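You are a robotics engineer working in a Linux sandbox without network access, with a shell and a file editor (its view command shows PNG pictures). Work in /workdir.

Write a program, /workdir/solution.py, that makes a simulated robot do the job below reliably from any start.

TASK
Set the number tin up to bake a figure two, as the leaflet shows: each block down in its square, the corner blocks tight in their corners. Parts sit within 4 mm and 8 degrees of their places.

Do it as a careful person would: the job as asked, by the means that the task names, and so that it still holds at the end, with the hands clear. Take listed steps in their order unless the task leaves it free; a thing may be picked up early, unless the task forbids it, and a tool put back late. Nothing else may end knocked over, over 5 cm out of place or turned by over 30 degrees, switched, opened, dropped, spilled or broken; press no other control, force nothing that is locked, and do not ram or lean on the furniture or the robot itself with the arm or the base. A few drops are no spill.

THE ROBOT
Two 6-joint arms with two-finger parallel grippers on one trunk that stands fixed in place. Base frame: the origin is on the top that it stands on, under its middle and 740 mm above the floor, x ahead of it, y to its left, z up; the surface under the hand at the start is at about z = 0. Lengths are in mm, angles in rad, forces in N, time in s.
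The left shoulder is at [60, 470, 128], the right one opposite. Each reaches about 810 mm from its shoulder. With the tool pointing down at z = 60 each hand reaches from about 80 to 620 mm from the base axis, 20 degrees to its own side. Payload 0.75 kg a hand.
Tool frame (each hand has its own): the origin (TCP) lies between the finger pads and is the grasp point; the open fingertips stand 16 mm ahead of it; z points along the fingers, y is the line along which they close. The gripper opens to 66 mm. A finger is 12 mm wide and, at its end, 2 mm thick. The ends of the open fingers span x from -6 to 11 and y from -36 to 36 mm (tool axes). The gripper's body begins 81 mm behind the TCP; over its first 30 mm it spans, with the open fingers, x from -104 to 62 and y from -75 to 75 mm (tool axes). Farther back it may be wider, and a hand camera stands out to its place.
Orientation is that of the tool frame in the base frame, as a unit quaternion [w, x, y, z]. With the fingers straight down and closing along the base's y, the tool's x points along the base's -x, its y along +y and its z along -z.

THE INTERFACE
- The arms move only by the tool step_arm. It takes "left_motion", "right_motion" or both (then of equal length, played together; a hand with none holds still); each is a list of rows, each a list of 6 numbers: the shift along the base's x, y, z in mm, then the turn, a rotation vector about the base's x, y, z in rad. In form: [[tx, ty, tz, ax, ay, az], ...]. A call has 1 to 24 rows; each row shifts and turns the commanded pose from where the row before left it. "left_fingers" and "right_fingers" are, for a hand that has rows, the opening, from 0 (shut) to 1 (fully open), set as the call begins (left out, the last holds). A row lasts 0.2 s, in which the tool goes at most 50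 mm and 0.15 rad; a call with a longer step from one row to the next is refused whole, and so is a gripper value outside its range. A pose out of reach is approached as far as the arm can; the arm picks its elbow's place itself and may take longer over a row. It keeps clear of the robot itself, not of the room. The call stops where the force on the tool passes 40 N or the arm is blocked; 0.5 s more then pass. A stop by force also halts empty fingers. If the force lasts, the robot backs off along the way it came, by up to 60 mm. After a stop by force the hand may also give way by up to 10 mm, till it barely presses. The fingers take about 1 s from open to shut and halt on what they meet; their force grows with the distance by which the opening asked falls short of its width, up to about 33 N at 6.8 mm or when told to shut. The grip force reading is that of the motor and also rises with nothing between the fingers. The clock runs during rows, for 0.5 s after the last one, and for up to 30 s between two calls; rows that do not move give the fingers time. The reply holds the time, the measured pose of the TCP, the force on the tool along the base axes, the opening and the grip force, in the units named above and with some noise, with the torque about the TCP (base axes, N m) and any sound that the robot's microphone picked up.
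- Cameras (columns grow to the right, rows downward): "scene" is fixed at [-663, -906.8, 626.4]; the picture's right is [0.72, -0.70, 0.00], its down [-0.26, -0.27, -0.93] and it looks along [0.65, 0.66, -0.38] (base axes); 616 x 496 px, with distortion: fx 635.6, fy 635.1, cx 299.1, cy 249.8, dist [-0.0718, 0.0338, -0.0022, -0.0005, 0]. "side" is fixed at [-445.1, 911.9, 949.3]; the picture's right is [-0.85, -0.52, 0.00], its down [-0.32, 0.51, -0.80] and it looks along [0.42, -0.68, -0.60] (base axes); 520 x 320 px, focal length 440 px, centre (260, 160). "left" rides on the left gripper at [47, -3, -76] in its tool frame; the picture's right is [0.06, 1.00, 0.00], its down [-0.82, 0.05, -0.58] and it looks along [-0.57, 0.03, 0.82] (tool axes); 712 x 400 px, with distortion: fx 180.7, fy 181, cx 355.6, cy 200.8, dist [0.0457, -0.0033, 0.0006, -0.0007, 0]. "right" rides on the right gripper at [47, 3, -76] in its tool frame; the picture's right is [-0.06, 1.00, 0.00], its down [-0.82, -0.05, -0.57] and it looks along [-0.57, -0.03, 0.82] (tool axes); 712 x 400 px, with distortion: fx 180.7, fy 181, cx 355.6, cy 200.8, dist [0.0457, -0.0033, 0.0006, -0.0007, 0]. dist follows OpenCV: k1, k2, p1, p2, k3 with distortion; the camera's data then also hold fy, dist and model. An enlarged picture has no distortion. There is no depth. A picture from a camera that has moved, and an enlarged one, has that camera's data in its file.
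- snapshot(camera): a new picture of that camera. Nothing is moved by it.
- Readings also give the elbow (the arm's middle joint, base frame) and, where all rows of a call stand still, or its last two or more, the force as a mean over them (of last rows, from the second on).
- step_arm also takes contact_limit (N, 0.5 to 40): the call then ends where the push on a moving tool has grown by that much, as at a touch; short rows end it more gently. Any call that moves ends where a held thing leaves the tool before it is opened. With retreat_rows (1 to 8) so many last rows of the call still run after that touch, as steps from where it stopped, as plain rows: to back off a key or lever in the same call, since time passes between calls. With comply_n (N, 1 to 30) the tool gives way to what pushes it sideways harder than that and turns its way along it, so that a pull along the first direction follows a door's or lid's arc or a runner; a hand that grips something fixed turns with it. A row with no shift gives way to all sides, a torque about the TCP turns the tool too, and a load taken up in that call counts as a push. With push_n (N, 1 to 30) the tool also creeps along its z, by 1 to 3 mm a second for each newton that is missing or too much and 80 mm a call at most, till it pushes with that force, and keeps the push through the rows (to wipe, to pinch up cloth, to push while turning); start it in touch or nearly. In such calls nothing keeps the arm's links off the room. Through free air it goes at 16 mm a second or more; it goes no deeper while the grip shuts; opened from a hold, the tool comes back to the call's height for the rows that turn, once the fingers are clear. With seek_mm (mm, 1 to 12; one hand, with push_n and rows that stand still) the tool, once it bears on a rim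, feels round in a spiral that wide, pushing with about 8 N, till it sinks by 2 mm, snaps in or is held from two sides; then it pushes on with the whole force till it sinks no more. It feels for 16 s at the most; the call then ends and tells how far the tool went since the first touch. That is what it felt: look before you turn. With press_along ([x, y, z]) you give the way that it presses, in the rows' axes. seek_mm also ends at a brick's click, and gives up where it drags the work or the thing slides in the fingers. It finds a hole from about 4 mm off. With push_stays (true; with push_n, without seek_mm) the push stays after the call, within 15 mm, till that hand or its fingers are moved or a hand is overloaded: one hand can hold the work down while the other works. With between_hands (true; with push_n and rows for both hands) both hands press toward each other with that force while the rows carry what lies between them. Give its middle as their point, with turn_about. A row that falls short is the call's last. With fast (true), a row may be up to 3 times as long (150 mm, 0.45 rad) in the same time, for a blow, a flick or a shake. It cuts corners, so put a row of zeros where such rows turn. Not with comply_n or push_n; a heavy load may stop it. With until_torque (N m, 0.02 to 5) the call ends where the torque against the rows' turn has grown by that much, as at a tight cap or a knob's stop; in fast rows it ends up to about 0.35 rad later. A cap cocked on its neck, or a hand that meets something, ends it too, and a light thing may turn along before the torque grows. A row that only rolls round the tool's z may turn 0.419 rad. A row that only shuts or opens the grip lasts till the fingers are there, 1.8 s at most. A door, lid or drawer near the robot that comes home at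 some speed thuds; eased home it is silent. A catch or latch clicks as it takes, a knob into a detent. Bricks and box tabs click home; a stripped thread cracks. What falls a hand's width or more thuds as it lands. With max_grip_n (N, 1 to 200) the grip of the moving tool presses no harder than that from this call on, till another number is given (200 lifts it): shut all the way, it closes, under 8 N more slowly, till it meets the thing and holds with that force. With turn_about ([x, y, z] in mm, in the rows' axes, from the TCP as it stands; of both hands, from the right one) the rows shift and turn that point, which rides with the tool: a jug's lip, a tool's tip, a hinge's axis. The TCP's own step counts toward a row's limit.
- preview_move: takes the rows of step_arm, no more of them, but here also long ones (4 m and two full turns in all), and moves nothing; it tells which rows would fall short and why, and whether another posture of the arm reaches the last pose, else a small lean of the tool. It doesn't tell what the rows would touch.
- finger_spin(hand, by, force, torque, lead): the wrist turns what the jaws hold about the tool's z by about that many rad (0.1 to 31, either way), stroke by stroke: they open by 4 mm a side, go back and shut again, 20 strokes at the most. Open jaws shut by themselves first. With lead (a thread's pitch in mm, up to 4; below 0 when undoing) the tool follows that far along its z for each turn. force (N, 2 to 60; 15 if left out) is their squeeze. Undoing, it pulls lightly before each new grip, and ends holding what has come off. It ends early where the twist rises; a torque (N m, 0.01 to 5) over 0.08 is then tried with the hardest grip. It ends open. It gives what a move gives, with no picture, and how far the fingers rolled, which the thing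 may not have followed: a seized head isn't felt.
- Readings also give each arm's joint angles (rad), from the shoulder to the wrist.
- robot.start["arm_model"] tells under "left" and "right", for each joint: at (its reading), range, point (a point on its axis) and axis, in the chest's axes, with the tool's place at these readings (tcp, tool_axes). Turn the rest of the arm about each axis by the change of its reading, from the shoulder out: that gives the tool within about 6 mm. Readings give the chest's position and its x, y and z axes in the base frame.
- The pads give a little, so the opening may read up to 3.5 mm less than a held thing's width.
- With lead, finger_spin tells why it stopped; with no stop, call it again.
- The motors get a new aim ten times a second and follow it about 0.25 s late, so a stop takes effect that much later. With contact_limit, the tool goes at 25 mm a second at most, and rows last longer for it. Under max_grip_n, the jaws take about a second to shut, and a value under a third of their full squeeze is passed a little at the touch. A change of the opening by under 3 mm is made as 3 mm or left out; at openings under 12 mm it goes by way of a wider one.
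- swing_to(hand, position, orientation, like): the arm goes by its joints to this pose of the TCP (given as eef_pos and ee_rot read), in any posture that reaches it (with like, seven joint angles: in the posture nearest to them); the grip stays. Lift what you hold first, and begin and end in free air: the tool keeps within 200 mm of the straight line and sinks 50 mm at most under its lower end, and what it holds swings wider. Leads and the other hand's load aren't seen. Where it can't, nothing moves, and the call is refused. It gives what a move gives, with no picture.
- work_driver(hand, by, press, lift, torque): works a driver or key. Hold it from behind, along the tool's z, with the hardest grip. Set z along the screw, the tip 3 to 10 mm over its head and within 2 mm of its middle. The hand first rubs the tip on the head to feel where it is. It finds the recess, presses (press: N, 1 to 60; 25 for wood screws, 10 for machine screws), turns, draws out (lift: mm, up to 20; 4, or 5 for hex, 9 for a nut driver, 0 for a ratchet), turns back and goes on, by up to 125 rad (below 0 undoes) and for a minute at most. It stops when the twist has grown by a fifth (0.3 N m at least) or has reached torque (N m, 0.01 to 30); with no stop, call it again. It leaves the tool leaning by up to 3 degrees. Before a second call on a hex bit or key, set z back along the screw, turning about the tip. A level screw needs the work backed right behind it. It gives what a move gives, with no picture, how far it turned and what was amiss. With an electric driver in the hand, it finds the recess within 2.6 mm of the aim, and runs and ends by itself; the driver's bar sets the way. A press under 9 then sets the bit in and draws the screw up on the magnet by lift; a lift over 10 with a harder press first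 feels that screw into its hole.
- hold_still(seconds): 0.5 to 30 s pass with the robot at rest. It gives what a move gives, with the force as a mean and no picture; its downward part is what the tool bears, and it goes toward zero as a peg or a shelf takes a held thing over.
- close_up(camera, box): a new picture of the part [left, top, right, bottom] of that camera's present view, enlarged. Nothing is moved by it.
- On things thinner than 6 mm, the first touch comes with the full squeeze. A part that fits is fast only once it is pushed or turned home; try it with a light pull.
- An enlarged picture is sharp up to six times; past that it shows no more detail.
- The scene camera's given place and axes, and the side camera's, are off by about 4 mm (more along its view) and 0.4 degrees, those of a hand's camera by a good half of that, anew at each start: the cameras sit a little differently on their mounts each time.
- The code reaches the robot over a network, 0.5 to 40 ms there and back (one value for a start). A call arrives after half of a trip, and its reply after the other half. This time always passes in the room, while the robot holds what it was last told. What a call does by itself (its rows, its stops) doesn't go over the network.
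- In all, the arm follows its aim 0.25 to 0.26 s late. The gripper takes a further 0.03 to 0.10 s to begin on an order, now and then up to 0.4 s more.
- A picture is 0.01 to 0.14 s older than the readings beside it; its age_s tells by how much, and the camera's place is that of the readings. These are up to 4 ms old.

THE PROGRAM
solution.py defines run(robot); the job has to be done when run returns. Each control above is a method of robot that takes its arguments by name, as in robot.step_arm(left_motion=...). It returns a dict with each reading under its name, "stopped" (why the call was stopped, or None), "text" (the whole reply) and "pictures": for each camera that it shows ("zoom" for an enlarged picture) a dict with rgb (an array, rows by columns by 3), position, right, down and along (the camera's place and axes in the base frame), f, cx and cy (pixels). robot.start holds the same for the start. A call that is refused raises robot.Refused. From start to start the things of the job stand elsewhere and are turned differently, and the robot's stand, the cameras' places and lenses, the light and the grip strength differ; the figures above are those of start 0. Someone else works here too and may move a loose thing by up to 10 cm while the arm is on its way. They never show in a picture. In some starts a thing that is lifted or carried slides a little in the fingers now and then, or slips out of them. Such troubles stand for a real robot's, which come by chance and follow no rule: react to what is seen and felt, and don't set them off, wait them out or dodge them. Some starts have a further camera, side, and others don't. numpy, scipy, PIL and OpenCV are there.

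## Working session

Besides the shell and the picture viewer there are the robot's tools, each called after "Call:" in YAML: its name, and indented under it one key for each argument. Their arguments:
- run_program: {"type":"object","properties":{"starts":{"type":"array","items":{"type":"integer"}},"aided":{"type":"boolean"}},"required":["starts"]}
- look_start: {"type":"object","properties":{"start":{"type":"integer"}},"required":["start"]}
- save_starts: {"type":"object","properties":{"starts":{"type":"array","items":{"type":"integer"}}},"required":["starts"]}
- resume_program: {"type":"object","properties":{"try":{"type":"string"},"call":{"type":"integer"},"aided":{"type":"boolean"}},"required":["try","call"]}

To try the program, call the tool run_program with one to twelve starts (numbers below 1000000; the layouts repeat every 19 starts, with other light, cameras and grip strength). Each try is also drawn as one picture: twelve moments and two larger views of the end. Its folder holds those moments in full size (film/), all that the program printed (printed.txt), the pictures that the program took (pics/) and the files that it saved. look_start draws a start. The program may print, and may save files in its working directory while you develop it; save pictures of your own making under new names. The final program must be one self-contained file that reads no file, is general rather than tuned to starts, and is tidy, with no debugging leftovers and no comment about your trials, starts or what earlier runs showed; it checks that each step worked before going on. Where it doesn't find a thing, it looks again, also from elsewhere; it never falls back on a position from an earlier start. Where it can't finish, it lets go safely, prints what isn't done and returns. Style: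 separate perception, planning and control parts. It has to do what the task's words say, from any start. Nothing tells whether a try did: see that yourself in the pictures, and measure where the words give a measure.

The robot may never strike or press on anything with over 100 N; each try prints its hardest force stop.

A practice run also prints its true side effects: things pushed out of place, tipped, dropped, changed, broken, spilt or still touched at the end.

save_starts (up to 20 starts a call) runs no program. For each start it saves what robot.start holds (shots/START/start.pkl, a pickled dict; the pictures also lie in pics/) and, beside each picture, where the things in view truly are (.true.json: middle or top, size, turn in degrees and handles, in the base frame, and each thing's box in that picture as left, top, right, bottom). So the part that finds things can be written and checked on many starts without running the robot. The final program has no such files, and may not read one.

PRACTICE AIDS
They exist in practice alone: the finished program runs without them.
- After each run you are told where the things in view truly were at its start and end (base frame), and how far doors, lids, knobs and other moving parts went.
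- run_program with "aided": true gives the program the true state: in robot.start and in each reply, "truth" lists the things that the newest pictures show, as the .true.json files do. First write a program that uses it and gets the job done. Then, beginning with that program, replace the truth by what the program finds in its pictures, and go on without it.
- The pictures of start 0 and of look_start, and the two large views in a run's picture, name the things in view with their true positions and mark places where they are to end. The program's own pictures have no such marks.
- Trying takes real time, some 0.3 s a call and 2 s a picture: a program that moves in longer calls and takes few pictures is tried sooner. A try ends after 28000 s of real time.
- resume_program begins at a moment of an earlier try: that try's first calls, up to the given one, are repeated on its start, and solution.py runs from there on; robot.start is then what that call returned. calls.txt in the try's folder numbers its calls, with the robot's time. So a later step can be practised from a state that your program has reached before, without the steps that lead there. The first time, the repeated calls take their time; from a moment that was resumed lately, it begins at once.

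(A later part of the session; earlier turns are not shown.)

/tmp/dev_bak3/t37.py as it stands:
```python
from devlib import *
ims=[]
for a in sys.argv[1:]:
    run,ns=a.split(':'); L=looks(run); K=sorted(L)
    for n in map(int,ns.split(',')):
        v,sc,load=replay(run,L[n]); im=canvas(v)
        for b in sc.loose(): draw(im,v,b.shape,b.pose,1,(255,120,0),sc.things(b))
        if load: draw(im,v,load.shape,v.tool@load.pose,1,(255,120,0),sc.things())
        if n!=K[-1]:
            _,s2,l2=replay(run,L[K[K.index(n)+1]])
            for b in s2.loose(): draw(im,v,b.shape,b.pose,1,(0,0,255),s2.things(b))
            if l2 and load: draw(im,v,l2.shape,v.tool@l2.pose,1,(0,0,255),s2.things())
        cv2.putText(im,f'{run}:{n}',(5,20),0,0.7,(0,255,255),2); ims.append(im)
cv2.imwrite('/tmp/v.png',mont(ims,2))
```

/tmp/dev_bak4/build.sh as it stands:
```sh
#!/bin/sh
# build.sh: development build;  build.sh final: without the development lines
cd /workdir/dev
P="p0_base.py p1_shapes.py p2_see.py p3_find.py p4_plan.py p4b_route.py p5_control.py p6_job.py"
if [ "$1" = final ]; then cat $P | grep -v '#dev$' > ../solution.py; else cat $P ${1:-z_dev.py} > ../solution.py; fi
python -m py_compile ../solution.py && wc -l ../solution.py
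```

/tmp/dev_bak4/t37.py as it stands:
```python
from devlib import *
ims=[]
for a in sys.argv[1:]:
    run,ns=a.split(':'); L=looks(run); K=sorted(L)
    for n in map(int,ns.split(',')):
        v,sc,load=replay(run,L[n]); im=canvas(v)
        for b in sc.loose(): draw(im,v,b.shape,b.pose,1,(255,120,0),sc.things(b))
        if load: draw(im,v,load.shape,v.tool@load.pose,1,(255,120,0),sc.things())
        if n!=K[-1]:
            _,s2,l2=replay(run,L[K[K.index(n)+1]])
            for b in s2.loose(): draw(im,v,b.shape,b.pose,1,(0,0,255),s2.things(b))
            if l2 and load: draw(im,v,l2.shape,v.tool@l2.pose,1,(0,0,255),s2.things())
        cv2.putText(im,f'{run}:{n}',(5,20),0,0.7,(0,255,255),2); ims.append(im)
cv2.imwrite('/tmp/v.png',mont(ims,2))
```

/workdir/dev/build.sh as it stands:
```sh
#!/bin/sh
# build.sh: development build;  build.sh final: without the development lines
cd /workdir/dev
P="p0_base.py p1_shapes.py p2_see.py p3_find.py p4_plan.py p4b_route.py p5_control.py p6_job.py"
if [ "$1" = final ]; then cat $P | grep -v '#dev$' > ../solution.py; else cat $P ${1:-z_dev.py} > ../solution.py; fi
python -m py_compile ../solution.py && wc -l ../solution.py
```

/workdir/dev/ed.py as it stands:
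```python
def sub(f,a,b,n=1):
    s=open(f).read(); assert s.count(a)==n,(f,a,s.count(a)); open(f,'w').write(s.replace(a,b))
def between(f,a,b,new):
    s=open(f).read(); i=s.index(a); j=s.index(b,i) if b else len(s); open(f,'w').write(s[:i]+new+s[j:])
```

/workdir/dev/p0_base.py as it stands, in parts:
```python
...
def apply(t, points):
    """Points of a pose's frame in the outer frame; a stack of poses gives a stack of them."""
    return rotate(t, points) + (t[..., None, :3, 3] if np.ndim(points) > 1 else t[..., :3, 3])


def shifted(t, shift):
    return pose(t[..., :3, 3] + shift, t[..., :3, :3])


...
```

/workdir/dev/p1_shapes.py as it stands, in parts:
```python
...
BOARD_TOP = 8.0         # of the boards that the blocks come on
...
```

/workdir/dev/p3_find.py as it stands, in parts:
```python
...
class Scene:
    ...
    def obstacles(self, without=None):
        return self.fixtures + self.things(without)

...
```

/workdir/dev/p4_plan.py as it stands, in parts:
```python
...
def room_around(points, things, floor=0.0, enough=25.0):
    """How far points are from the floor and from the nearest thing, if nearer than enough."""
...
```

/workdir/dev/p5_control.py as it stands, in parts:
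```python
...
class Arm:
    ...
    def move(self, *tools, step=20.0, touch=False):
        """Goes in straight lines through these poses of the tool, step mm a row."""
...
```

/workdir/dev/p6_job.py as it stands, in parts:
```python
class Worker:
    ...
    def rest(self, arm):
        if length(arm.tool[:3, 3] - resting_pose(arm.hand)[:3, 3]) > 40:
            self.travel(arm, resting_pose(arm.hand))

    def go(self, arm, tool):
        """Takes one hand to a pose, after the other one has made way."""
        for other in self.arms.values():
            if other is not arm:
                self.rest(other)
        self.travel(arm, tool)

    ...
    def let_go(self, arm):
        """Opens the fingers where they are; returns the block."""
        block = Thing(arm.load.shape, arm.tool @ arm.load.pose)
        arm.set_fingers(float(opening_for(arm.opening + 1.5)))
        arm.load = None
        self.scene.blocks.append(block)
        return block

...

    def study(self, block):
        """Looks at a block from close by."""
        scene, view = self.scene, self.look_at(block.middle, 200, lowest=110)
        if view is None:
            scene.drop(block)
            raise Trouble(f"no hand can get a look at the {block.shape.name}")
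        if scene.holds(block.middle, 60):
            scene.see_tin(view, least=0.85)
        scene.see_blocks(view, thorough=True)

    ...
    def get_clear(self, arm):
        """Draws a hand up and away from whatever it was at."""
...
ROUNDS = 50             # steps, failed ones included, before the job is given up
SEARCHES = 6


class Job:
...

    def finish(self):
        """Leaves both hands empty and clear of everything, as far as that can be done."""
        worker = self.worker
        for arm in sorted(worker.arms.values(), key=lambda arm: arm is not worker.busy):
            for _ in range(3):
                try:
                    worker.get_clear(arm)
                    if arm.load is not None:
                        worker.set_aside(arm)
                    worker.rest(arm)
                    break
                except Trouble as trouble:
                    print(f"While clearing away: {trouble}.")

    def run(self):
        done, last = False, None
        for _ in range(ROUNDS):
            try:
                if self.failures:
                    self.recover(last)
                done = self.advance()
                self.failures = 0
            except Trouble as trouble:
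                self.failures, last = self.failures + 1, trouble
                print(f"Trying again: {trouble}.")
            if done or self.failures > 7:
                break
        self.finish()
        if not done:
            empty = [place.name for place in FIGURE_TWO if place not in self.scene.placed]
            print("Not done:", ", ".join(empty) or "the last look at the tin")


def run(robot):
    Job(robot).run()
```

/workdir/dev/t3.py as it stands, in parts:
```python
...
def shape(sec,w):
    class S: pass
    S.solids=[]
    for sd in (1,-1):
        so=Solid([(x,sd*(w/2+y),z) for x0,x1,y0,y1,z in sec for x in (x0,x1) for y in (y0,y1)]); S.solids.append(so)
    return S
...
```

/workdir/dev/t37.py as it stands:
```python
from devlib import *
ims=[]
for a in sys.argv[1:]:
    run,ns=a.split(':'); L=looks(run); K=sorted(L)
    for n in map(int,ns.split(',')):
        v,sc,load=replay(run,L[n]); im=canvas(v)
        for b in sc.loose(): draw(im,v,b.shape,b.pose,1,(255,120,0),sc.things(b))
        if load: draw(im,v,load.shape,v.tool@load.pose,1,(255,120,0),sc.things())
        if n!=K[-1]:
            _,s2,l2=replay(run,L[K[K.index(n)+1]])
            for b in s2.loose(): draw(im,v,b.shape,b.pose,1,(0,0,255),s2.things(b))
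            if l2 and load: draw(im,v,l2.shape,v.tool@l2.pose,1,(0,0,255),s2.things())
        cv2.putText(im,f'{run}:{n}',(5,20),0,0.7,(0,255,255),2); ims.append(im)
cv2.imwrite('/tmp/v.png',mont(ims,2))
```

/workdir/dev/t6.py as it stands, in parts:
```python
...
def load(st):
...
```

View /tmp/v.png

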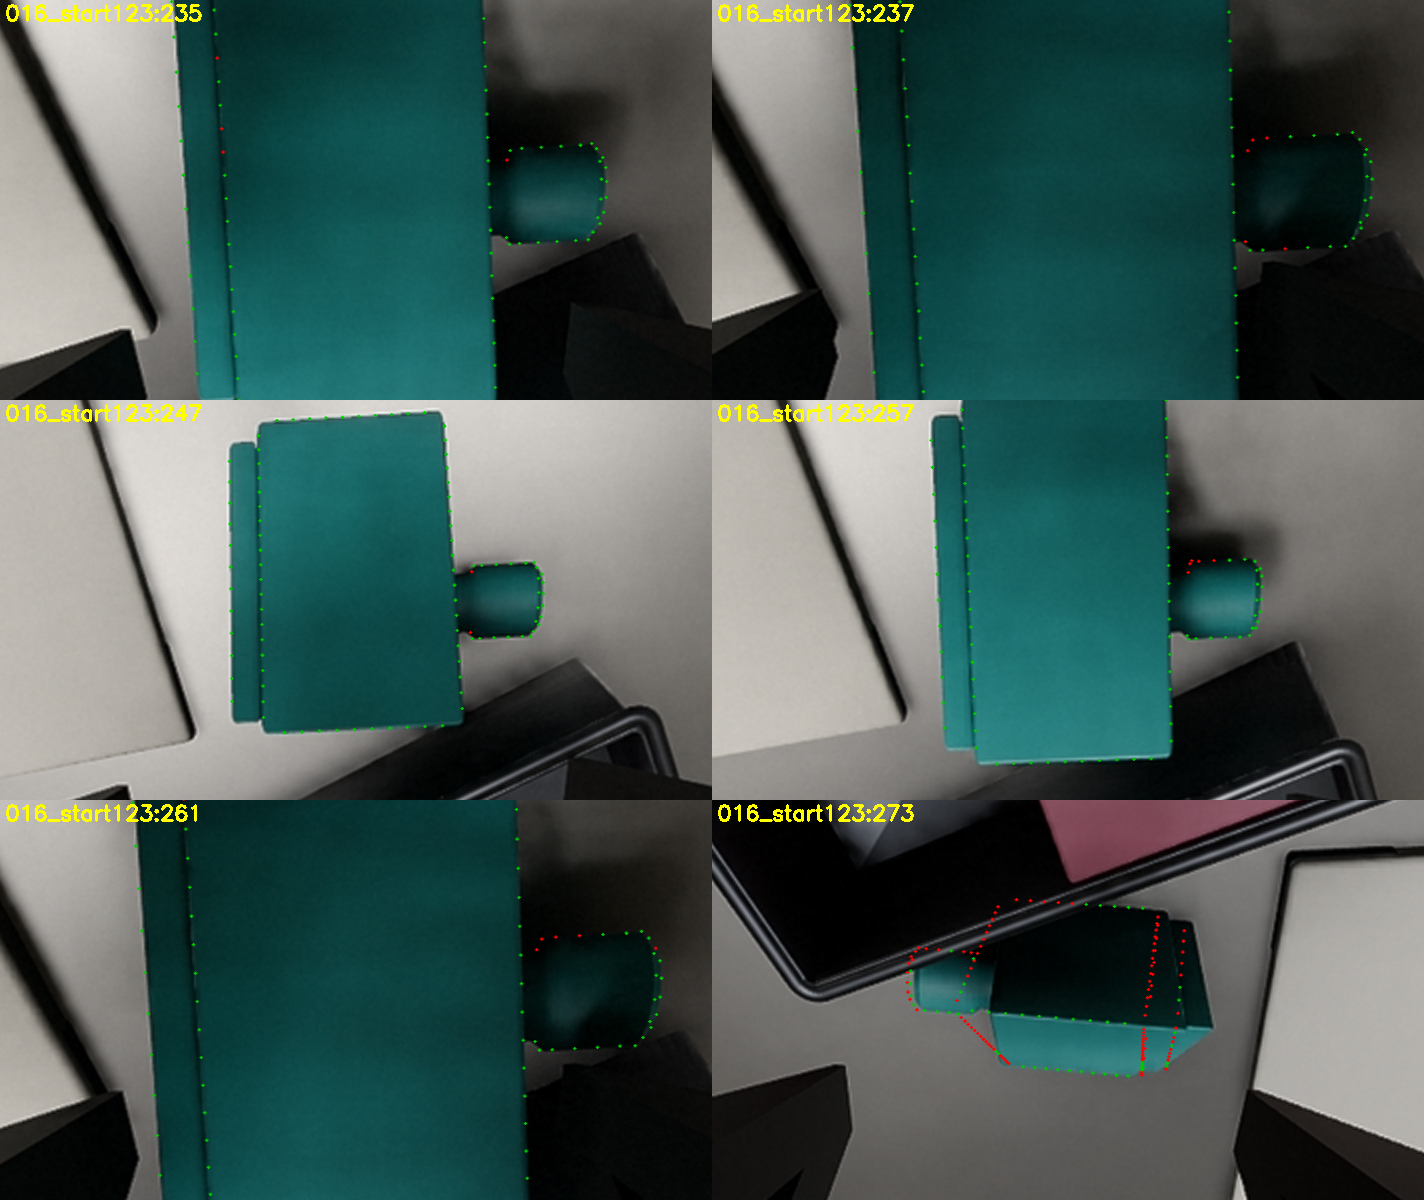

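```bash
cd /workdir/dev; sed -n 418,446p ../runs/016_start120/log.txt | cut -c1-150; echo; sed -n 290,312p ../runs/016_start116/log.txt | cut -c1-150; python t37.py 016_start119:354 016_start120:274,276 016_start116:184 | cut -c1-150
```

```text
        worths [0.85 0.86 0.85 0.81 0.83]
      seat middle left corner: [-1.1 -0.8 -0.1] [0.1 0.  0.9]
    [pic 263]
      tin hits 144 support 0.99 moved [ 0.3 -0.2  0.3] [-0.  -0.   0.5]
        worths [0.83 0.81 0.76 0.79 0.79]
      seat middle left corner: [-1.  -0.8 -0. ] [0.  0.  0.9]
middle right corner: right cost 15.2 width 15.0 tilt 45 from [ 196. -388.   15.] leaning 92 
    [pic 268]
      corner at [ 196. -388.   15.] worth -1.48 moved [-4.9 11.1  2.1] [1.9 1.  3.3]
      unseen corner [ 208. -376.   30.] tilt 91 shown 1.00 again True
    [pic 270]
      corner at [ 208. -376.   30.] worth 0.89 moved [-2.2 -2.1 -2.6] [-0.3  0.  -0.1]
    [pic 272]
      corner at [ 206. -378.   27.] worth 0.94 moved [-0.5 -0.2  0.2] [0.1 0.2 0.1]
   grasp miss [ 2.9  4.9 23.7]
    [pic 274]
      corner at [ 205. -378.   27.] worth 0.94 moved [ 0.6 -0.1  0.2] [-0.1 -0.1 -0.2]
   grasp miss [ 6.1  3.  24. ]
    [pic 276]
      corner at [ 206. -378.   28.] worth 0.89 moved [-0.1  0.5  0.3] [ 0.  -0.   0.1]
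   grasp miss [ 8.8  2.9 25.1]
Trying again: the hand does not get to the corner.
    [pic 279]
      corner at [ 206. -378.   28.] worth -0.54 moved [-3.2  1.2 -5.6] [-3.6  3.  -1. ]
      unseen corner [ 190. -374.   10.] tilt 93 shown 1.00 again True
middle right corner: right cost 24.1 width 45.0 tilt 90 from [ 190. -374.   10.] leaning 93 
    [pic 283]
      corner at [ 190. -374.   10.] worth -0.44 moved [ 1.7  0.8 -1.2] [-0.4 -1.7 -1.6]
      unseen corner [ 195. -387.   14.] tilt 91 shown 1.00 again True

   z 4: off aim [ 1.4 -0.4 -0.4] [ 0.4  0.3 -0.2]
    [pic 176]
      tin hits 66 support 0.96 moved [-0.2 -0.2 -0. ] [-0.1 -0.  -0. ]
        worths [0.71 0.74 0.65 0.66 0.7 ]
      seat top left corner: [ 0.5 -1.7  0.1] [ 0.   0.  -0.9]
    [pic 178]
      tin hits 69 support 0.90 moved [-0.   0.4 -0. ] [ 0.2 -0.  -0.1]
        worths [0.81 0.69 0.61 0.77]
      seat top left corner: [ 0.5 -1.6 -0. ] [ 0.1  0.  -0.5]
top right corner: right cost 4.1 width 15.0 tilt 15 from [ 224. -241.   32.] leaning 2 
    [pic 182]
      corner at [ 224. -241.   32.] worth 0.87 moved [-1.6  0.4  1.2] [-1.   0.6  1.8]
    [pic 184]
      corner at [ 222. -240.   32.] worth -2.88 moved [0. 0. 0.] [0. 0. 0.]
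Trying again: the corner is no longer where it was.
    [pic 187]
      corner at [ 343. -259.   34.] worth 0.27 moved [ 8.3 -0.8  3.9] [ -0.9 -11.7  -2.6]
      unseen corner [ 354. -261.   33.] tilt 5 shown 0.92 again True
      new corner [ 288. -225.   36.] tilt 1
top right corner: right cost 4.1 width 15.0 tilt 15 from [ 354. -261.   33.] leaning 5 
    [pic 190]
      corner at [ 354. -261.   33.] worth 0.85 moved [-4.1  5.8  4. ] [1.  4.5 1.1]
      corner at [ 288. -225.   36.] worth 0.93 moved [-0.2  3.1  0.9] [-0.2  0.6  1.1]
```

View /tmp/v.png

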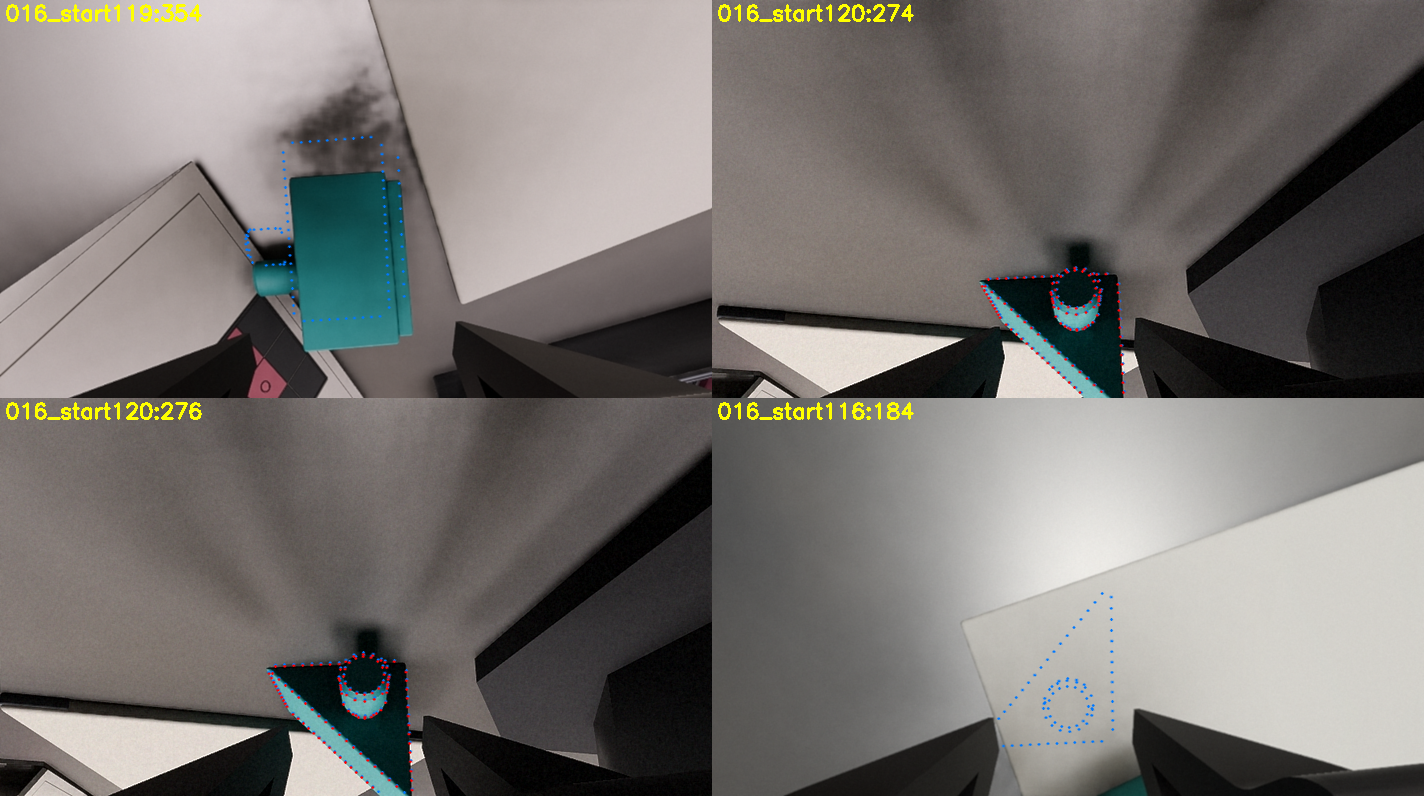

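```bash
cd /workdir/dev; python - <<'E'
from ed import *
sub('p6_job.py','''    def study(self, block):
''','''    def put_down(self, arm):
        """Lowers the load onto whatever lies under it, and lets go."""
        drops = -np.outer(np.arange(400), Z)
        wires = apply(shifted(arm.tool @ arm.load.pose, drops), arm.load.shape.wire)
        lands = room_around(wires, self.scene.obstacles(), BOARD_TOP / 2).min(1) <= 0
        arm.move(shifted(arm.tool, drops[np.argmax(lands)]), step=6, touch=True)
        self.let_go(arm)

    def study(self, block):
''')
between('p6_job.py','''    def finish(self):''','''    def run(self):''','''    def finish(self):
        """Leaves both hands empty and clear of everything, as far as that can be done."""
        worker = self.worker
        for arm in sorted(worker.arms.values(), key=lambda arm: arm is not worker.busy):
            for unload in (worker.set_aside, worker.set_aside, worker.put_down, worker.let_go):
                try:
                    worker.get_clear(arm)
                    if arm.load is not None:
                        unload(arm)
                        worker.get_clear(arm)
                    worker.rest(arm)
                    break
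                except FAILURES as trouble:
                    print(f"While clearing away: {trouble}.")

''')
E
grep -n "def finish" -A22 p6_job.py; cat ed.py
```

```text
457:    def finish(self):
458-        """Leaves both hands empty and clear of everything, as far as that can be done."""
459-        worker = self.worker
460-        for arm in sorted(worker.arms.values(), key=lambda arm: arm is not worker.busy):
461-            for unload in (worker.set_aside, worker.set_aside, worker.put_down, worker.let_go):
462-                try:
463-                    worker.get_clear(arm)
464-                    if arm.load is not None:
465-                        unload(arm)
466-                        worker.get_clear(arm)
467-                    worker.rest(arm)
468-                    break
469-                except FAILURES as trouble:
470-                    print(f"While clearing away: {trouble}.")
471-
472-    def run(self):
473-        done, last = False, None
474-        for _ in range(ROUNDS):
475-            try:
476-                if self.failures:
477-                    self.recover(last)
478-                done = self.advance()
479-                self.failures = 0
def sub(f,a,b,n=1):
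    s=open(f).read(); assert s.count(a)==n,(f,a,s.count(a)); open(f,'w').write(s.replace(a,b))
def between(f,a,b,new):
    s=open(f).read(); i=s.index(a); j=s.index(b,i) if b else len(s); open(f,'w').write(s[:i]+new+s[j:])
```

```bash
cd /workdir/dev; python - <<'E'
from ed import *
sub('p6_job.py','worker.put_down, worker.let_go):','worker.put_down):')
sub('p6_job.py','''            except Trouble as trouble:
                self.failures''','''            except FAILURES as trouble:
                self.failures''')
sub('p6_job.py','''SEARCHES = 6
''','''SEARCHES = 6
FAILURES = (Trouble, ValueError)    # the second is for a picture or plan that leaves nothing to go by
''')
E
python t37.py 016_start119:354 | cut -c1-150; ./build.sh
```

```text
2228 ../solution.py
```

Call:
run_program:
  starts: [123,142,161,133,134,135,138,139,147,136,140,143]
  aided: true

```text
start 123: the program ran to its end; ended at 782 s after 469 calls; force stops 0; side effects: none; picture: runs/017_start123/film.png
truly, at the start (base frame, mm): number tin middle [306.0, 28.0, 25.0], turned -93.0 degrees; square tin block middle [300.0, 329.0, 41.0], turned -88.0 degrees; square tin block middle [257.0, 238.0, 41.0], turned -84.0 degrees; square tin block middle [423.0, 291.0, 41.0], turned 77.0 degrees; square tin block middle [371.0, 217.0, 41.0], turned -94.0 degrees; corner tin block middle [201.0, -91.0, 25.0], turned -118.0 degrees; corner tin block middle [232.0, -328.0, 33.0], turned -66.0 degrees; corner tin block middle [317.0, -209.0, 41.0], turned -102.0 degrees; corner tin block middle [402.0, -289.0, 41.0], turned -16.0 degrees; square block board middle [326.0, 268.0, 4.0], turned -94.0 degrees; corner block board middle [324.0, -207.0, 4.0], turned -110.0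 degrees; number tin leaflet middle [576.0, -22.0, 133.0], turned -89.0 degrees
truly, at the end (base frame, mm): number tin middle [306.0, 28.0, 25.0], turned -93.0 degrees; square tin block middle [255.0, 30.0, 37.0], turned -93.0 degrees; square tin block middle [360.0, 78.0, 37.0], turned -3.0 degrees; square tin block middle [251.0, -22.0, 37.0], turned -3.0 degrees; square tin block middle [359.0, 26.0, 37.0], turned -3.0 degrees; corner tin block middle [303.0, -24.0, 37.0], turned -2.0 degrees; corner tin block middle [309.0, 81.0, 37.0], turned 177.0 degrees; corner tin block middle [409.0, -28.0, 37.0], turned 87.0 degrees; corner tin block middle [414.0, 75.0, 37.0], turned 177.0 degrees; square block board middle [326.0, 268.0, 4.0], turned -94.0 degrees; corner block board middle [324.0, -207.0, 4.0], turned -110.0 degrees
Trying again: the square is no longer where it was.
Trying again: a move was stopped: stopped in row 6 (left hand): the held thing left the tool; the commanded pose is now the measured one.
Trying again: a move was stopped: stopped in row 8 (right hand): the held thing left the tool; the commanded pose is now the measured one.
Trying again: no corner block is to be found.
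Trying again: no corner block is to be found.
calls 469 looks 175 real s 1308

start 142: the program ran to its end; ended at 605 s after 383 calls; force stops 0; side effects: none; picture: runs/017_start142/film.png
truly, at the start (base frame, mm): number tin middle [306.0, 28.0, 25.0], turned -93.0 degrees; square tin block middle [300.0, 329.0, 41.0], turned -88.0 degrees; square tin block middle [257.0, 238.0, 41.0], turned -84.0 degrees; square tin block middle [423.0, 291.0, 41.0], turned 77.0 degrees; square tin block middle [371.0, 217.0, 41.0], turned -94.0 degrees; corner tin block middle [201.0, -91.0, 25.0], turned -118.0 degrees; corner tin block middle [232.0, -328.0, 33.0], turned -66.0 degrees; corner tin block middle [317.0, -209.0, 41.0], turned -102.0 degrees; corner tin block middle [402.0, -289.0, 41.0], turned -16.0 degrees; corner block board middle [324.0, -207.0, 4.0], turned -110.0 degrees; square block board middle [326.0, 268.0, 4.0], turned -94.0 degrees; number tin leaflet middle [576.0, -22.0, 133.0], turned -89.0 degrees
truly, at the end (base frame, mm): number tin middle [306.0, 28.0, 25.0], turned -93.0 degrees; square tin block middle [358.0, 26.0, 37.0], turned 87.0 degrees; square tin block middle [255.0, 30.0, 37.0], turned -93.0 degrees; square tin block middle [252.0, -21.0, 37.0], turned 88.0 degrees; square tin block middle [360.0, 78.0, 37.0], turned 88.0 degrees; corner tin block middle [303.0, -24.0, 37.0], turned -2.0 degrees; corner tin block middle [309.0, 80.0, 37.0], turned 178.0 degrees; corner tin block middle [409.0, -29.0, 37.0], turned 87.0 degrees; corner tin block middle [414.0, 76.0, 37.0], turned 177.0 degrees; square block board middle [326.0, 268.0, 4.0], turned -94.0 degrees; corner block board middle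 [324.0, -207.0, 4.0], turned -110.0 degrees
Trying again: a move was stopped: stopped in row 6 (right hand): the held thing left the tool; the commanded pose is now the measured one.
Trying again: the hand has no room at the corner.
Trying again: the corner has moved.
calls 383 looks 132 real s 1082

start 161: the program ran to its end; ended at 511 s after 340 calls; force stops 0; side effects: none; picture: runs/017_start161/film.png
truly, at the start (base frame, mm): number tin middle [306.0, 28.0, 25.0], turned -93.0 degrees; square tin block middle [300.0, 329.0, 41.0], turned -88.0 degrees; square tin block middle [257.0, 238.0, 41.0], turned -84.0 degrees; square tin block middle [423.0, 291.0, 41.0], turned 77.0 degrees; square tin block middle [371.0, 217.0, 41.0], turned -94.0 degrees; corner tin block middle [201.0, -91.0, 25.0], turned -118.0 degrees; corner tin block middle [232.0, -328.0, 33.0], turned -66.0 degrees; corner tin block middle [317.0, -209.0, 41.0], turned -102.0 degrees; corner tin block middle [402.0, -289.0, 41.0], turned -16.0 degrees; corner block board middle [324.0, -207.0, 4.0], turned -110.0 degrees; square block board middle [326.0, 268.0, 4.0], turned -94.0 degrees; number tin leaflet middle [576.0, -22.0, 133.0], turned -89.0 degrees
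truly, at the end (base frame, mm): number tin middle [306.0, 28.0, 25.0], turned -93.0 degrees; square tin block middle [361.0, 78.0, 37.0], turned 88.0 degrees; square tin block middle [255.0, 31.0, 37.0], turned -93.0 degrees; square tin block middle [252.0, -22.0, 37.0], turned 87.0 degrees; square tin block middle [358.0, 26.0, 37.0], turned 87.0 degrees; corner tin block middle [303.0, -25.0, 37.0], turned -3.0 degrees; corner tin block middle [309.0, 80.0, 37.0], turned 179.0 degrees; corner tin block middle [409.0, -30.0, 37.0], turned 87.0 degrees; corner tin block middle [414.0, 74.0, 37.0], turned 177.0 degrees; square block board middle [326.0, 268.0, 4.0], turned -94.0 degrees; corner block board middle [324.0, -207.0, 4.0], turned -110.0 degrees
calls 340 looks 121 real s 948

start 133: the program ran to its end; ended at 491 s after 329 calls; force stops 0; side effects: none; picture: runs/017_start133/film.png
truly, at the start (base frame, mm): number tin middle [273.0, 36.0, 25.0], turned -88.0 degrees; square tin block middle [285.0, 339.0, 41.0], turned -168.0 degrees; square tin block middle [167.0, 225.0, 37.0], turned 2.0 degrees; square tin block middle [369.0, 359.0, 41.0], turned 12.0 degrees; square tin block middle [261.0, 237.0, 41.0], turned 22.0 degrees; corner tin block middle [296.0, -211.0, 41.0], turned 158.0 degrees; corner tin block middle [23.0, -262.0, 33.0], turned -135.0 degrees; corner tin block middle [360.0, -81.0, 4.0], turned 12.0 degrees; corner tin block middle [400.0, -296.0, 41.0], turned -25.0 degrees; corner block board middle [336.0, -215.0, 4.0], turned -91.0 degrees; number tin leaflet middle [550.0, 4.0, 133.0], turned -90.0 degrees; square block board middle [282.0, 263.0, 4.0], turned -88.0 degrees
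truly, at the end (base frame, mm): number tin middle [273.0, 36.0, 25.0], turned -88.0 degrees; square tin block middle [223.0, -18.0, 37.0], turned -179.0 degrees; square tin block middle [222.0, 34.0, 37.0], turned 1.0 degrees; square tin block middle [325.0, 37.0, 37.0], turned -179.0 degrees; square tin block middle [324.0, 90.0, 37.0], turned -178.0 degrees; corner tin block middle [272.0, 88.0, 37.0], turned -178.0 degrees; corner tin block middle [379.0, -13.0, 37.0], turned 91.0 degrees; corner tin block middle [275.0, -17.0, 37.0], turned 1.0 degrees; corner tin block middle [376.0, 91.0, 37.0], turned -179.0 degrees; square block board middle [282.0, 263.0, 4.0], turned -88.0 degrees; corner block board middle [336.0, -215.0, 4.0], turned -91.0 degrees
calls 329 looks 120 real s 983

start 134: the program ran to its end; ended at 483 s after 323 calls; force stops 0; side effects: none; picture: runs/017_start134/film.png
truly, at the start (base frame, mm): number tin middle [281.0, 73.0, 25.0], turned 84.0 degrees; square tin block middle [217.0, 396.0, 39.0], turned 40.0 degrees; square tin block middle [282.0, 257.0, 41.0], turned -97.0 degrees; square tin block middle [321.0, 362.0, 41.0], turned 103.0 degrees; square tin block middle [355.0, 281.0, 41.0], turned 6.0 degrees; corner tin block middle [224.0, -106.0, 38.0], turned -146.0 degrees; corner tin block middle [133.0, -275.0, 33.0], turned 163.0 degrees; corner tin block middle [430.0, -145.0, 41.0], turned 82.0 degrees; corner tin block middle [429.0, -296.0, 25.0], turned -19.0 degrees; corner block board middle [350.0, -153.0, 4.0], turned -81.0 degrees; square block board middle [330.0, 305.0, 4.0], turned -90.0 degrees; number tin leaflet middle [599.0, 128.0, 133.0], turned -92.0 degrees
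truly, at the end (base frame, mm): number tin middle [281.0, 73.0, 25.0], turned 84.0 degrees; square tin block middle [230.0, 78.0, 37.0], turned -6.0 degrees; square tin block middle [334.0, 68.0, 37.0], turned 84.0 degrees; square tin block middle [338.0, 119.0, 37.0], turned -96.0 degrees; square tin block middle [224.0, 26.0, 37.0], turned 84.0 degrees; corner tin block middle [391.0, 114.0, 37.0], turned 174.0 degrees; corner tin block middle [288.0, 125.0, 37.0], turned 174.0 degrees; corner tin block middle [380.0, 11.0, 37.0], turned 84.0 degrees; corner tin block middle [277.0, 21.0, 37.0], turned -5.0 degrees; square block board middle [330.0, 305.0, 4.0], turned -90.0 degrees; corner block board middle [350.0, -153.0, 4.0], turned -81.0 degrees
Trying again: the square is no longer where it was.
calls 323 looks 116 real s 958

start 135: the program ran to its end; ended at 551 s after 365 calls; force stops 0; side effects: none; picture: runs/017_start135/film.png
truly, at the start (base frame, mm): number tin middle [257.0, 63.0, 25.0], turned -93.0 degrees; square tin block middle [229.0, 398.0, 41.0], turned -126.0 degrees; square tin block middle [196.0, 241.0, 41.0], turned -69.0 degrees; square tin block middle [339.0, 414.0, 41.0], turned 115.0 degrees; square tin block middle [313.0, 225.0, 41.0], turned 71.0 degrees; corner tin block middle [287.0, -116.0, 41.0], turned 51.0 degrees; corner tin block middle [212.0, -243.0, 41.0], turned 172.0 degrees; corner tin block middle [412.0, -105.0, 0.0], turned -72.0 degrees; corner tin block middle [351.0, -267.0, 41.0], turned -111.0 degrees; corner block board middle [274.0, -169.0, 4.0], turned -85.0 degrees; number tin leaflet middle [557.0, 86.0, 133.0], turned -90.0 degrees; square block board middle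 [282.0, 321.0, 4.0], turned -88.0 degrees
truly, at the end (base frame, mm): number tin middle [257.0, 63.0, 25.0], turned -93.0 degrees; square tin block middle [205.0, 65.0, 37.0], turned 87.0 degrees; square tin block middle [203.0, 13.0, 37.0], turned -92.0 degrees; square tin block middle [311.0, 112.0, 37.0], turned -92.0 degrees; square tin block middle [309.0, 60.0, 37.0], turned -94.0 degrees; corner tin block middle [364.0, 111.0, 37.0], turned 177.0 degrees; corner tin block middle [259.0, 116.0, 37.0], turned 177.0 degrees; corner tin block middle [254.0, 11.0, 37.0], turned -3.0 degrees; corner tin block middle [359.0, 5.0, 37.0], turned 87.0 degrees; square block board middle [282.0, 321.0, 4.0], turned -88.0 degrees; corner block board middle [274.0, -169.0, 4.0], turned -85.0 degrees
Trying again: a move was stopped: stopped in row 5 (left hand): the held thing left the tool; the commanded pose is now the measured one.
Trying again: the square is no longer where it was.
Trying again: a move was stopped: stopped in row 6 (right hand): the held thing left the tool; the commanded pose is now the measured one.
calls 365 looks 132 real s 1028

start 138: the program ran to its end; ended at 572 s after 373 calls; force stops 0; side effects: none; picture: runs/017_start138/film.png
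truly, at the start (base frame, mm): number tin middle [273.0, 38.0, 25.0], turned 88.0 degrees; square tin block middle [269.0, 345.0, 41.0], turned 44.0 degrees; square tin block middle [177.0, 184.0, 41.0], turned 61.0 degrees; square tin block middle [396.0, 277.0, 38.0], turned -85.0 degrees; square tin block middle [387.0, 185.0, 39.0], turned -158.0 degrees; corner tin block middle [282.0, -96.0, 41.0], turned -21.0 degrees; corner tin block middle [153.0, -329.0, 0.0], turned 119.0 degrees; corner tin block middle [423.0, -152.0, 27.0], turned 159.0 degrees; corner tin block middle [351.0, -215.0, 41.0], turned 20.0 degrees; number tin leaflet middle [539.0, 16.0, 133.0], turned -86.0 degrees; square block board middle [279.0, 252.0, 4.0], turned -92.0 degrees; corner block board middle [279.0, -199.0, 4.0], turned -88.0 degrees
truly, at the end (base frame, mm): number tin middle [273.0, 38.0, 25.0], turned 88.0 degrees; square tin block middle [327.0, 89.0, 37.0], turned -2.0 degrees; square tin block middle [326.0, 36.0, 37.0], turned -92.0 degrees; square tin block middle [220.0, -13.0, 37.0], turned 178.0 degrees; square tin block middle [222.0, 39.0, 37.0], turned -92.0 degrees; corner tin block middle [380.0, 86.0, 37.0], turned 178.0 degrees; corner tin block middle [276.0, 91.0, 37.0], turned 178.0 degrees; corner tin block middle [271.0, -13.0, 37.0], turned -2.0 degrees; corner tin block middle [376.0, -18.0, 37.0], turned 88.0 degrees; square block board middle [279.0, 252.0, 4.0], turned -92.0 degrees; corner block board middle [279.0, -200.0, 4.0], turned -88.0 degrees
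calls 373 looks 131 real s 1057

start 139: the program ran to its end; ended at 515 s after 343 calls; force stops 0; side effects: none; picture: runs/017_start139/film.png
truly, at the start (base frame, mm): number tin middle [201.0, -17.0, 25.0], turned -88.0 degrees; square tin block middle [199.0, 315.0, 41.0], turned 4.0 degrees; square tin block middle [138.0, 154.0, 41.0], turned -61.0 degrees; square tin block middle [304.0, 235.0, 41.0], turned 39.0 degrees; square tin block middle [266.0, 137.0, 41.0], turned -106.0 degrees; corner tin block middle [182.0, -207.0, 41.0], turned -90.0 degrees; corner tin block middle [203.0, -398.0, 25.0], turned 19.0 degrees; corner tin block middle [275.0, -181.0, 41.0], turned -39.0 degrees; corner tin block middle [351.0, -330.0, 37.0], turned 0.0 degrees; number tin leaflet middle [476.0, -39.0, 133.0], turned -96.0 degrees; square block board middle [236.0, 218.0, 4.0], turned -92.0 degrees; corner block board middle [230.0, -255.0, 4.0], turned -90.0 degrees
truly, at the end (base frame, mm): number tin middle [201.0, -17.0, 25.0], turned -88.0 degrees; square tin block middle [151.0, -71.0, 37.0], turned -88.0 degrees; square tin block middle [251.0, 38.0, 37.0], turned 93.0 degrees; square tin block middle [148.0, -18.0, 37.0], turned 3.0 degrees; square tin block middle [252.0, -15.0, 37.0], turned 2.0 degrees; corner tin block middle [303.0, 40.0, 37.0], turned -178.0 degrees; corner tin block middle [203.0, -68.0, 37.0], turned 1.0 degrees; corner tin block middle [307.0, -66.0, 37.0], turned 92.0 degrees; corner tin block middle [199.0, 35.0, 37.0], turned -178.0 degrees; corner block board middle [230.0, -255.0, 4.0], turned -90.0 degrees; square block board middle [236.0, 218.0, 4.0], turned -92.0 degrees
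Trying again: the corner is no longer where it was.
Trying again: the corner is no longer where it was.
Trying again: the corner is no longer where it was.
calls 343 looks 124 real s 989

start 147: the program ran to its end; ended at 565 s after 377 calls; force stops 0; side effects: none; picture: runs/017_start147/film.png
truly, at the start (base frame, mm): number tin middle [301.0, 26.0, 25.0], turned -86.0 degrees; square tin block middle [307.0, 298.0, 41.0], turned -16.0 degrees; square tin block middle [241.0, 210.0, 41.0], turned -52.0 degrees; square tin block middle [439.0, 324.0, 38.0], turned 160.0 degrees; square tin block middle [433.0, 199.0, 39.0], turned 104.0 degrees; corner tin block middle [285.0, -192.0, 41.0], turned -13.0 degrees; corner tin block middle [198.0, -353.0, 0.0], turned 149.0 degrees; corner tin block middle [475.0, -138.0, 25.0], turned 138.0 degrees; corner tin block middle [378.0, -253.0, 41.0], turned -175.0 degrees; corner block board middle [330.0, -205.0, 4.0], turned -90.0 degrees; square block board middle [323.0, 247.0, 4.0], turned -90.0 degrees; number tin leaflet middle [592.0, 58.0, 133.0], turned -88.0 degrees
truly, at the end (base frame, mm): number tin middle [301.0, 26.0, 25.0], turned -86.0 degrees; square tin block middle [353.0, 30.0, 37.0], turned -177.0 degrees; square tin block middle [350.0, 82.0, 37.0], turned 93.0 degrees; square tin block middle [252.0, -30.0, 37.0], turned 94.0 degrees; square tin block middle [249.0, 22.0, 37.0], turned 94.0 degrees; corner tin block middle [402.0, 85.0, 37.0], turned -176.0 degrees; corner tin block middle [304.0, -27.0, 37.0], turned 4.0 degrees; corner tin block middle [298.0, 79.0, 37.0], turned -176.0 degrees; corner tin block middle [409.0, -18.0, 37.0], turned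 93.0 degrees; square block board middle [323.0, 247.0, 4.0], turned -90.0 degrees; corner block board middle [330.0, -205.0, 4.0], turned -90.0 degrees
Trying again: the corner has moved.
Trying again: a move was stopped: stopped in row 8 (right hand): the held thing left the tool; the commanded pose is now the measured one.
calls 377 looks 134 real s 1109

start 136: the program ran to its end; ended at 450 s after 309 calls; force stops 0; side effects: none; picture: runs/017_start136/film.png
truly, at the start (base frame, mm): number tin middle [325.0, 75.0, 25.0], turned -90.0 degrees; square tin block middle [235.0, 390.0, 41.0], turned 7.0 degrees; square tin block middle [280.0, 207.0, 41.0], turned -180.0 degrees; square tin block middle [333.0, 327.0, 41.0], turned 91.0 degrees; square tin block middle [438.0, 326.0, 40.0], turned 52.0 degrees; corner tin block middle [282.0, -107.0, 41.0], turned -90.0 degrees; corner tin block middle [238.0, -295.0, 33.0], turned -48.0 degrees; corner tin block middle [378.0, -107.0, 41.0], turned 95.0 degrees; corner tin block middle [378.0, -203.0, 41.0], turned -175.0 degrees; corner block board middle [330.0, -155.0, 4.0], turned -90.0 degrees; square block board middle [330.0, 305.0, 4.0], turned -90.0 degrees; number tin leaflet middle [598.0, 71.0, 133.0], turned -92.0 degrees
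truly, at the end (base frame, mm): number tin middle [325.0, 75.0, 25.0], turned -90.0 degrees; square tin block middle [378.0, 127.0, 37.0], turned 179.0 degrees; square tin block middle [273.0, 22.0, 37.0], turned 179.0 degrees; square tin block middle [378.0, 75.0, 37.0], turned 90.0 degrees; square tin block middle [273.0, 74.0, 37.0], turned 0.0 degrees; corner tin block middle [325.0, 127.0, 37.0], turned 178.0 degrees; corner tin block middle [428.0, 24.0, 37.0], turned 88.0 degrees; corner tin block middle [430.0, 126.0, 37.0], turned 179.0 degrees; corner tin block middle [324.0, 22.0, 37.0], turned 0.0 degrees; square block board middle [330.0, 305.0, 4.0], turned -90.0 degrees; corner block board middle [330.0, -155.0, 4.0], turned -90.0 degrees
Trying again: the tin is not where it was.
Trying again: the corner has moved.
calls 309 looks 111 real s 922

start 140: the program ran to its end; ended at 425 s after 297 calls; force stops 0; side effects: none; picture: runs/017_start140/film.png
truly, at the start (base frame, mm): number tin middle [325.0, 75.0, 25.0], turned -90.0 degrees; square tin block middle [316.0, 411.0, 41.0], turned -113.0 degrees; square tin block middle [256.0, 278.0, 41.0], turned -27.0 degrees; square tin block middle [399.0, 340.0, 41.0], turned -7.0 degrees; square tin block middle [367.0, 215.0, 39.0], turned -112.0 degrees; corner tin block middle [240.0, -56.0, 41.0], turned 96.0 degrees; corner tin block middle [300.0, -237.0, 41.0], turned -76.0 degrees; corner tin block middle [367.0, -63.0, 41.0], turned 24.0 degrees; corner tin block middle [420.0, -225.0, 41.0], turned -104.0 degrees; corner block board middle [330.0, -155.0, 4.0], turned -90.0 degrees; square block board middle [325.0, 327.0, 4.0], turned -92.0 degrees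; number tin leaflet middle [575.0, 96.0, 133.0], turned -91.0 degrees
truly, at the end (base frame, mm): number tin middle [325.0, 75.0, 25.0], turned -90.0 degrees; square tin block middle [273.0, 22.0, 37.0], turned -90.0 degrees; square tin block middle [377.0, 127.0, 37.0], turned 1.0 degrees; square tin block middle [376.0, 75.0, 37.0], turned 90.0 degrees; square tin block middle [273.0, 75.0, 37.0], turned -89.0 degrees; corner tin block middle [430.0, 127.0, 37.0], turned 179.0 degrees; corner tin block middle [325.0, 128.0, 37.0], turned 180.0 degrees; corner tin block middle [429.0, 22.0, 37.0], turned 90.0 degrees; corner tin block middle [324.0, 23.0, 37.0], turned 0.0 degrees; square block board middle [325.0, 327.0, 4.0], turned -92.0 degrees; corner block board middle [330.0, -155.0, 4.0], turned -90.0 degrees
calls 297 looks 110 real s 840

start 143: the program ran to its end; ended at 492 s after 343 calls; force stops 0; side effects: none; picture: runs/017_start143/film.png
truly, at the start (base frame, mm): number tin middle [325.0, 75.0, 25.0], turned -90.0 degrees; square tin block middle [228.0, 398.0, 39.0], turned -139.0 degrees; square tin block middle [267.0, 233.0, 41.0], turned 166.0 degrees; square tin block middle [397.0, 394.0, 41.0], turned -108.0 degrees; square tin block middle [409.0, 204.0, 38.0], turned -100.0 degrees; corner tin block middle [287.0, -118.0, 41.0], turned -100.0 degrees; corner tin block middle [208.0, -305.0, 33.0], turned -104.0 degrees; corner tin block middle [435.0, -64.0, 41.0], turned -43.0 degrees; corner tin block middle [410.0, -164.0, 41.0], turned -57.0 degrees; corner block board middle [330.0, -155.0, 4.0], turned -90.0 degrees; square block board middle [345.0, 315.0, 4.0], turned -88.0 degrees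; number tin leaflet middle [600.0, 111.0, 133.0], turned -89.0 degrees
truly, at the end (base frame, mm): number tin middle [325.0, 75.0, 25.0], turned -90.0 degrees; square tin block middle [272.0, 22.0, 37.0], turned -180.0 degrees; square tin block middle [377.0, 75.0, 37.0], turned -91.0 degrees; square tin block middle [377.0, 127.0, 37.0], turned 180.0 degrees; square tin block middle [273.0, 74.0, 37.0], turned -90.0 degrees; corner tin block middle [324.0, 22.0, 37.0], turned 0.0 degrees; corner tin block middle [429.0, 22.0, 37.0], turned 89.0 degrees; corner tin block middle [325.0, 128.0, 37.0], turned 180.0 degrees; corner tin block middle [429.0, 127.0, 37.0], turned 179.0 degrees; square block board middle [345.0, 315.0, 4.0], turned -88.0 degrees; corner block board middle [330.0, -155.0, 4.0], turned -90.0 degrees
calls 343 looks 125 real s 949
```

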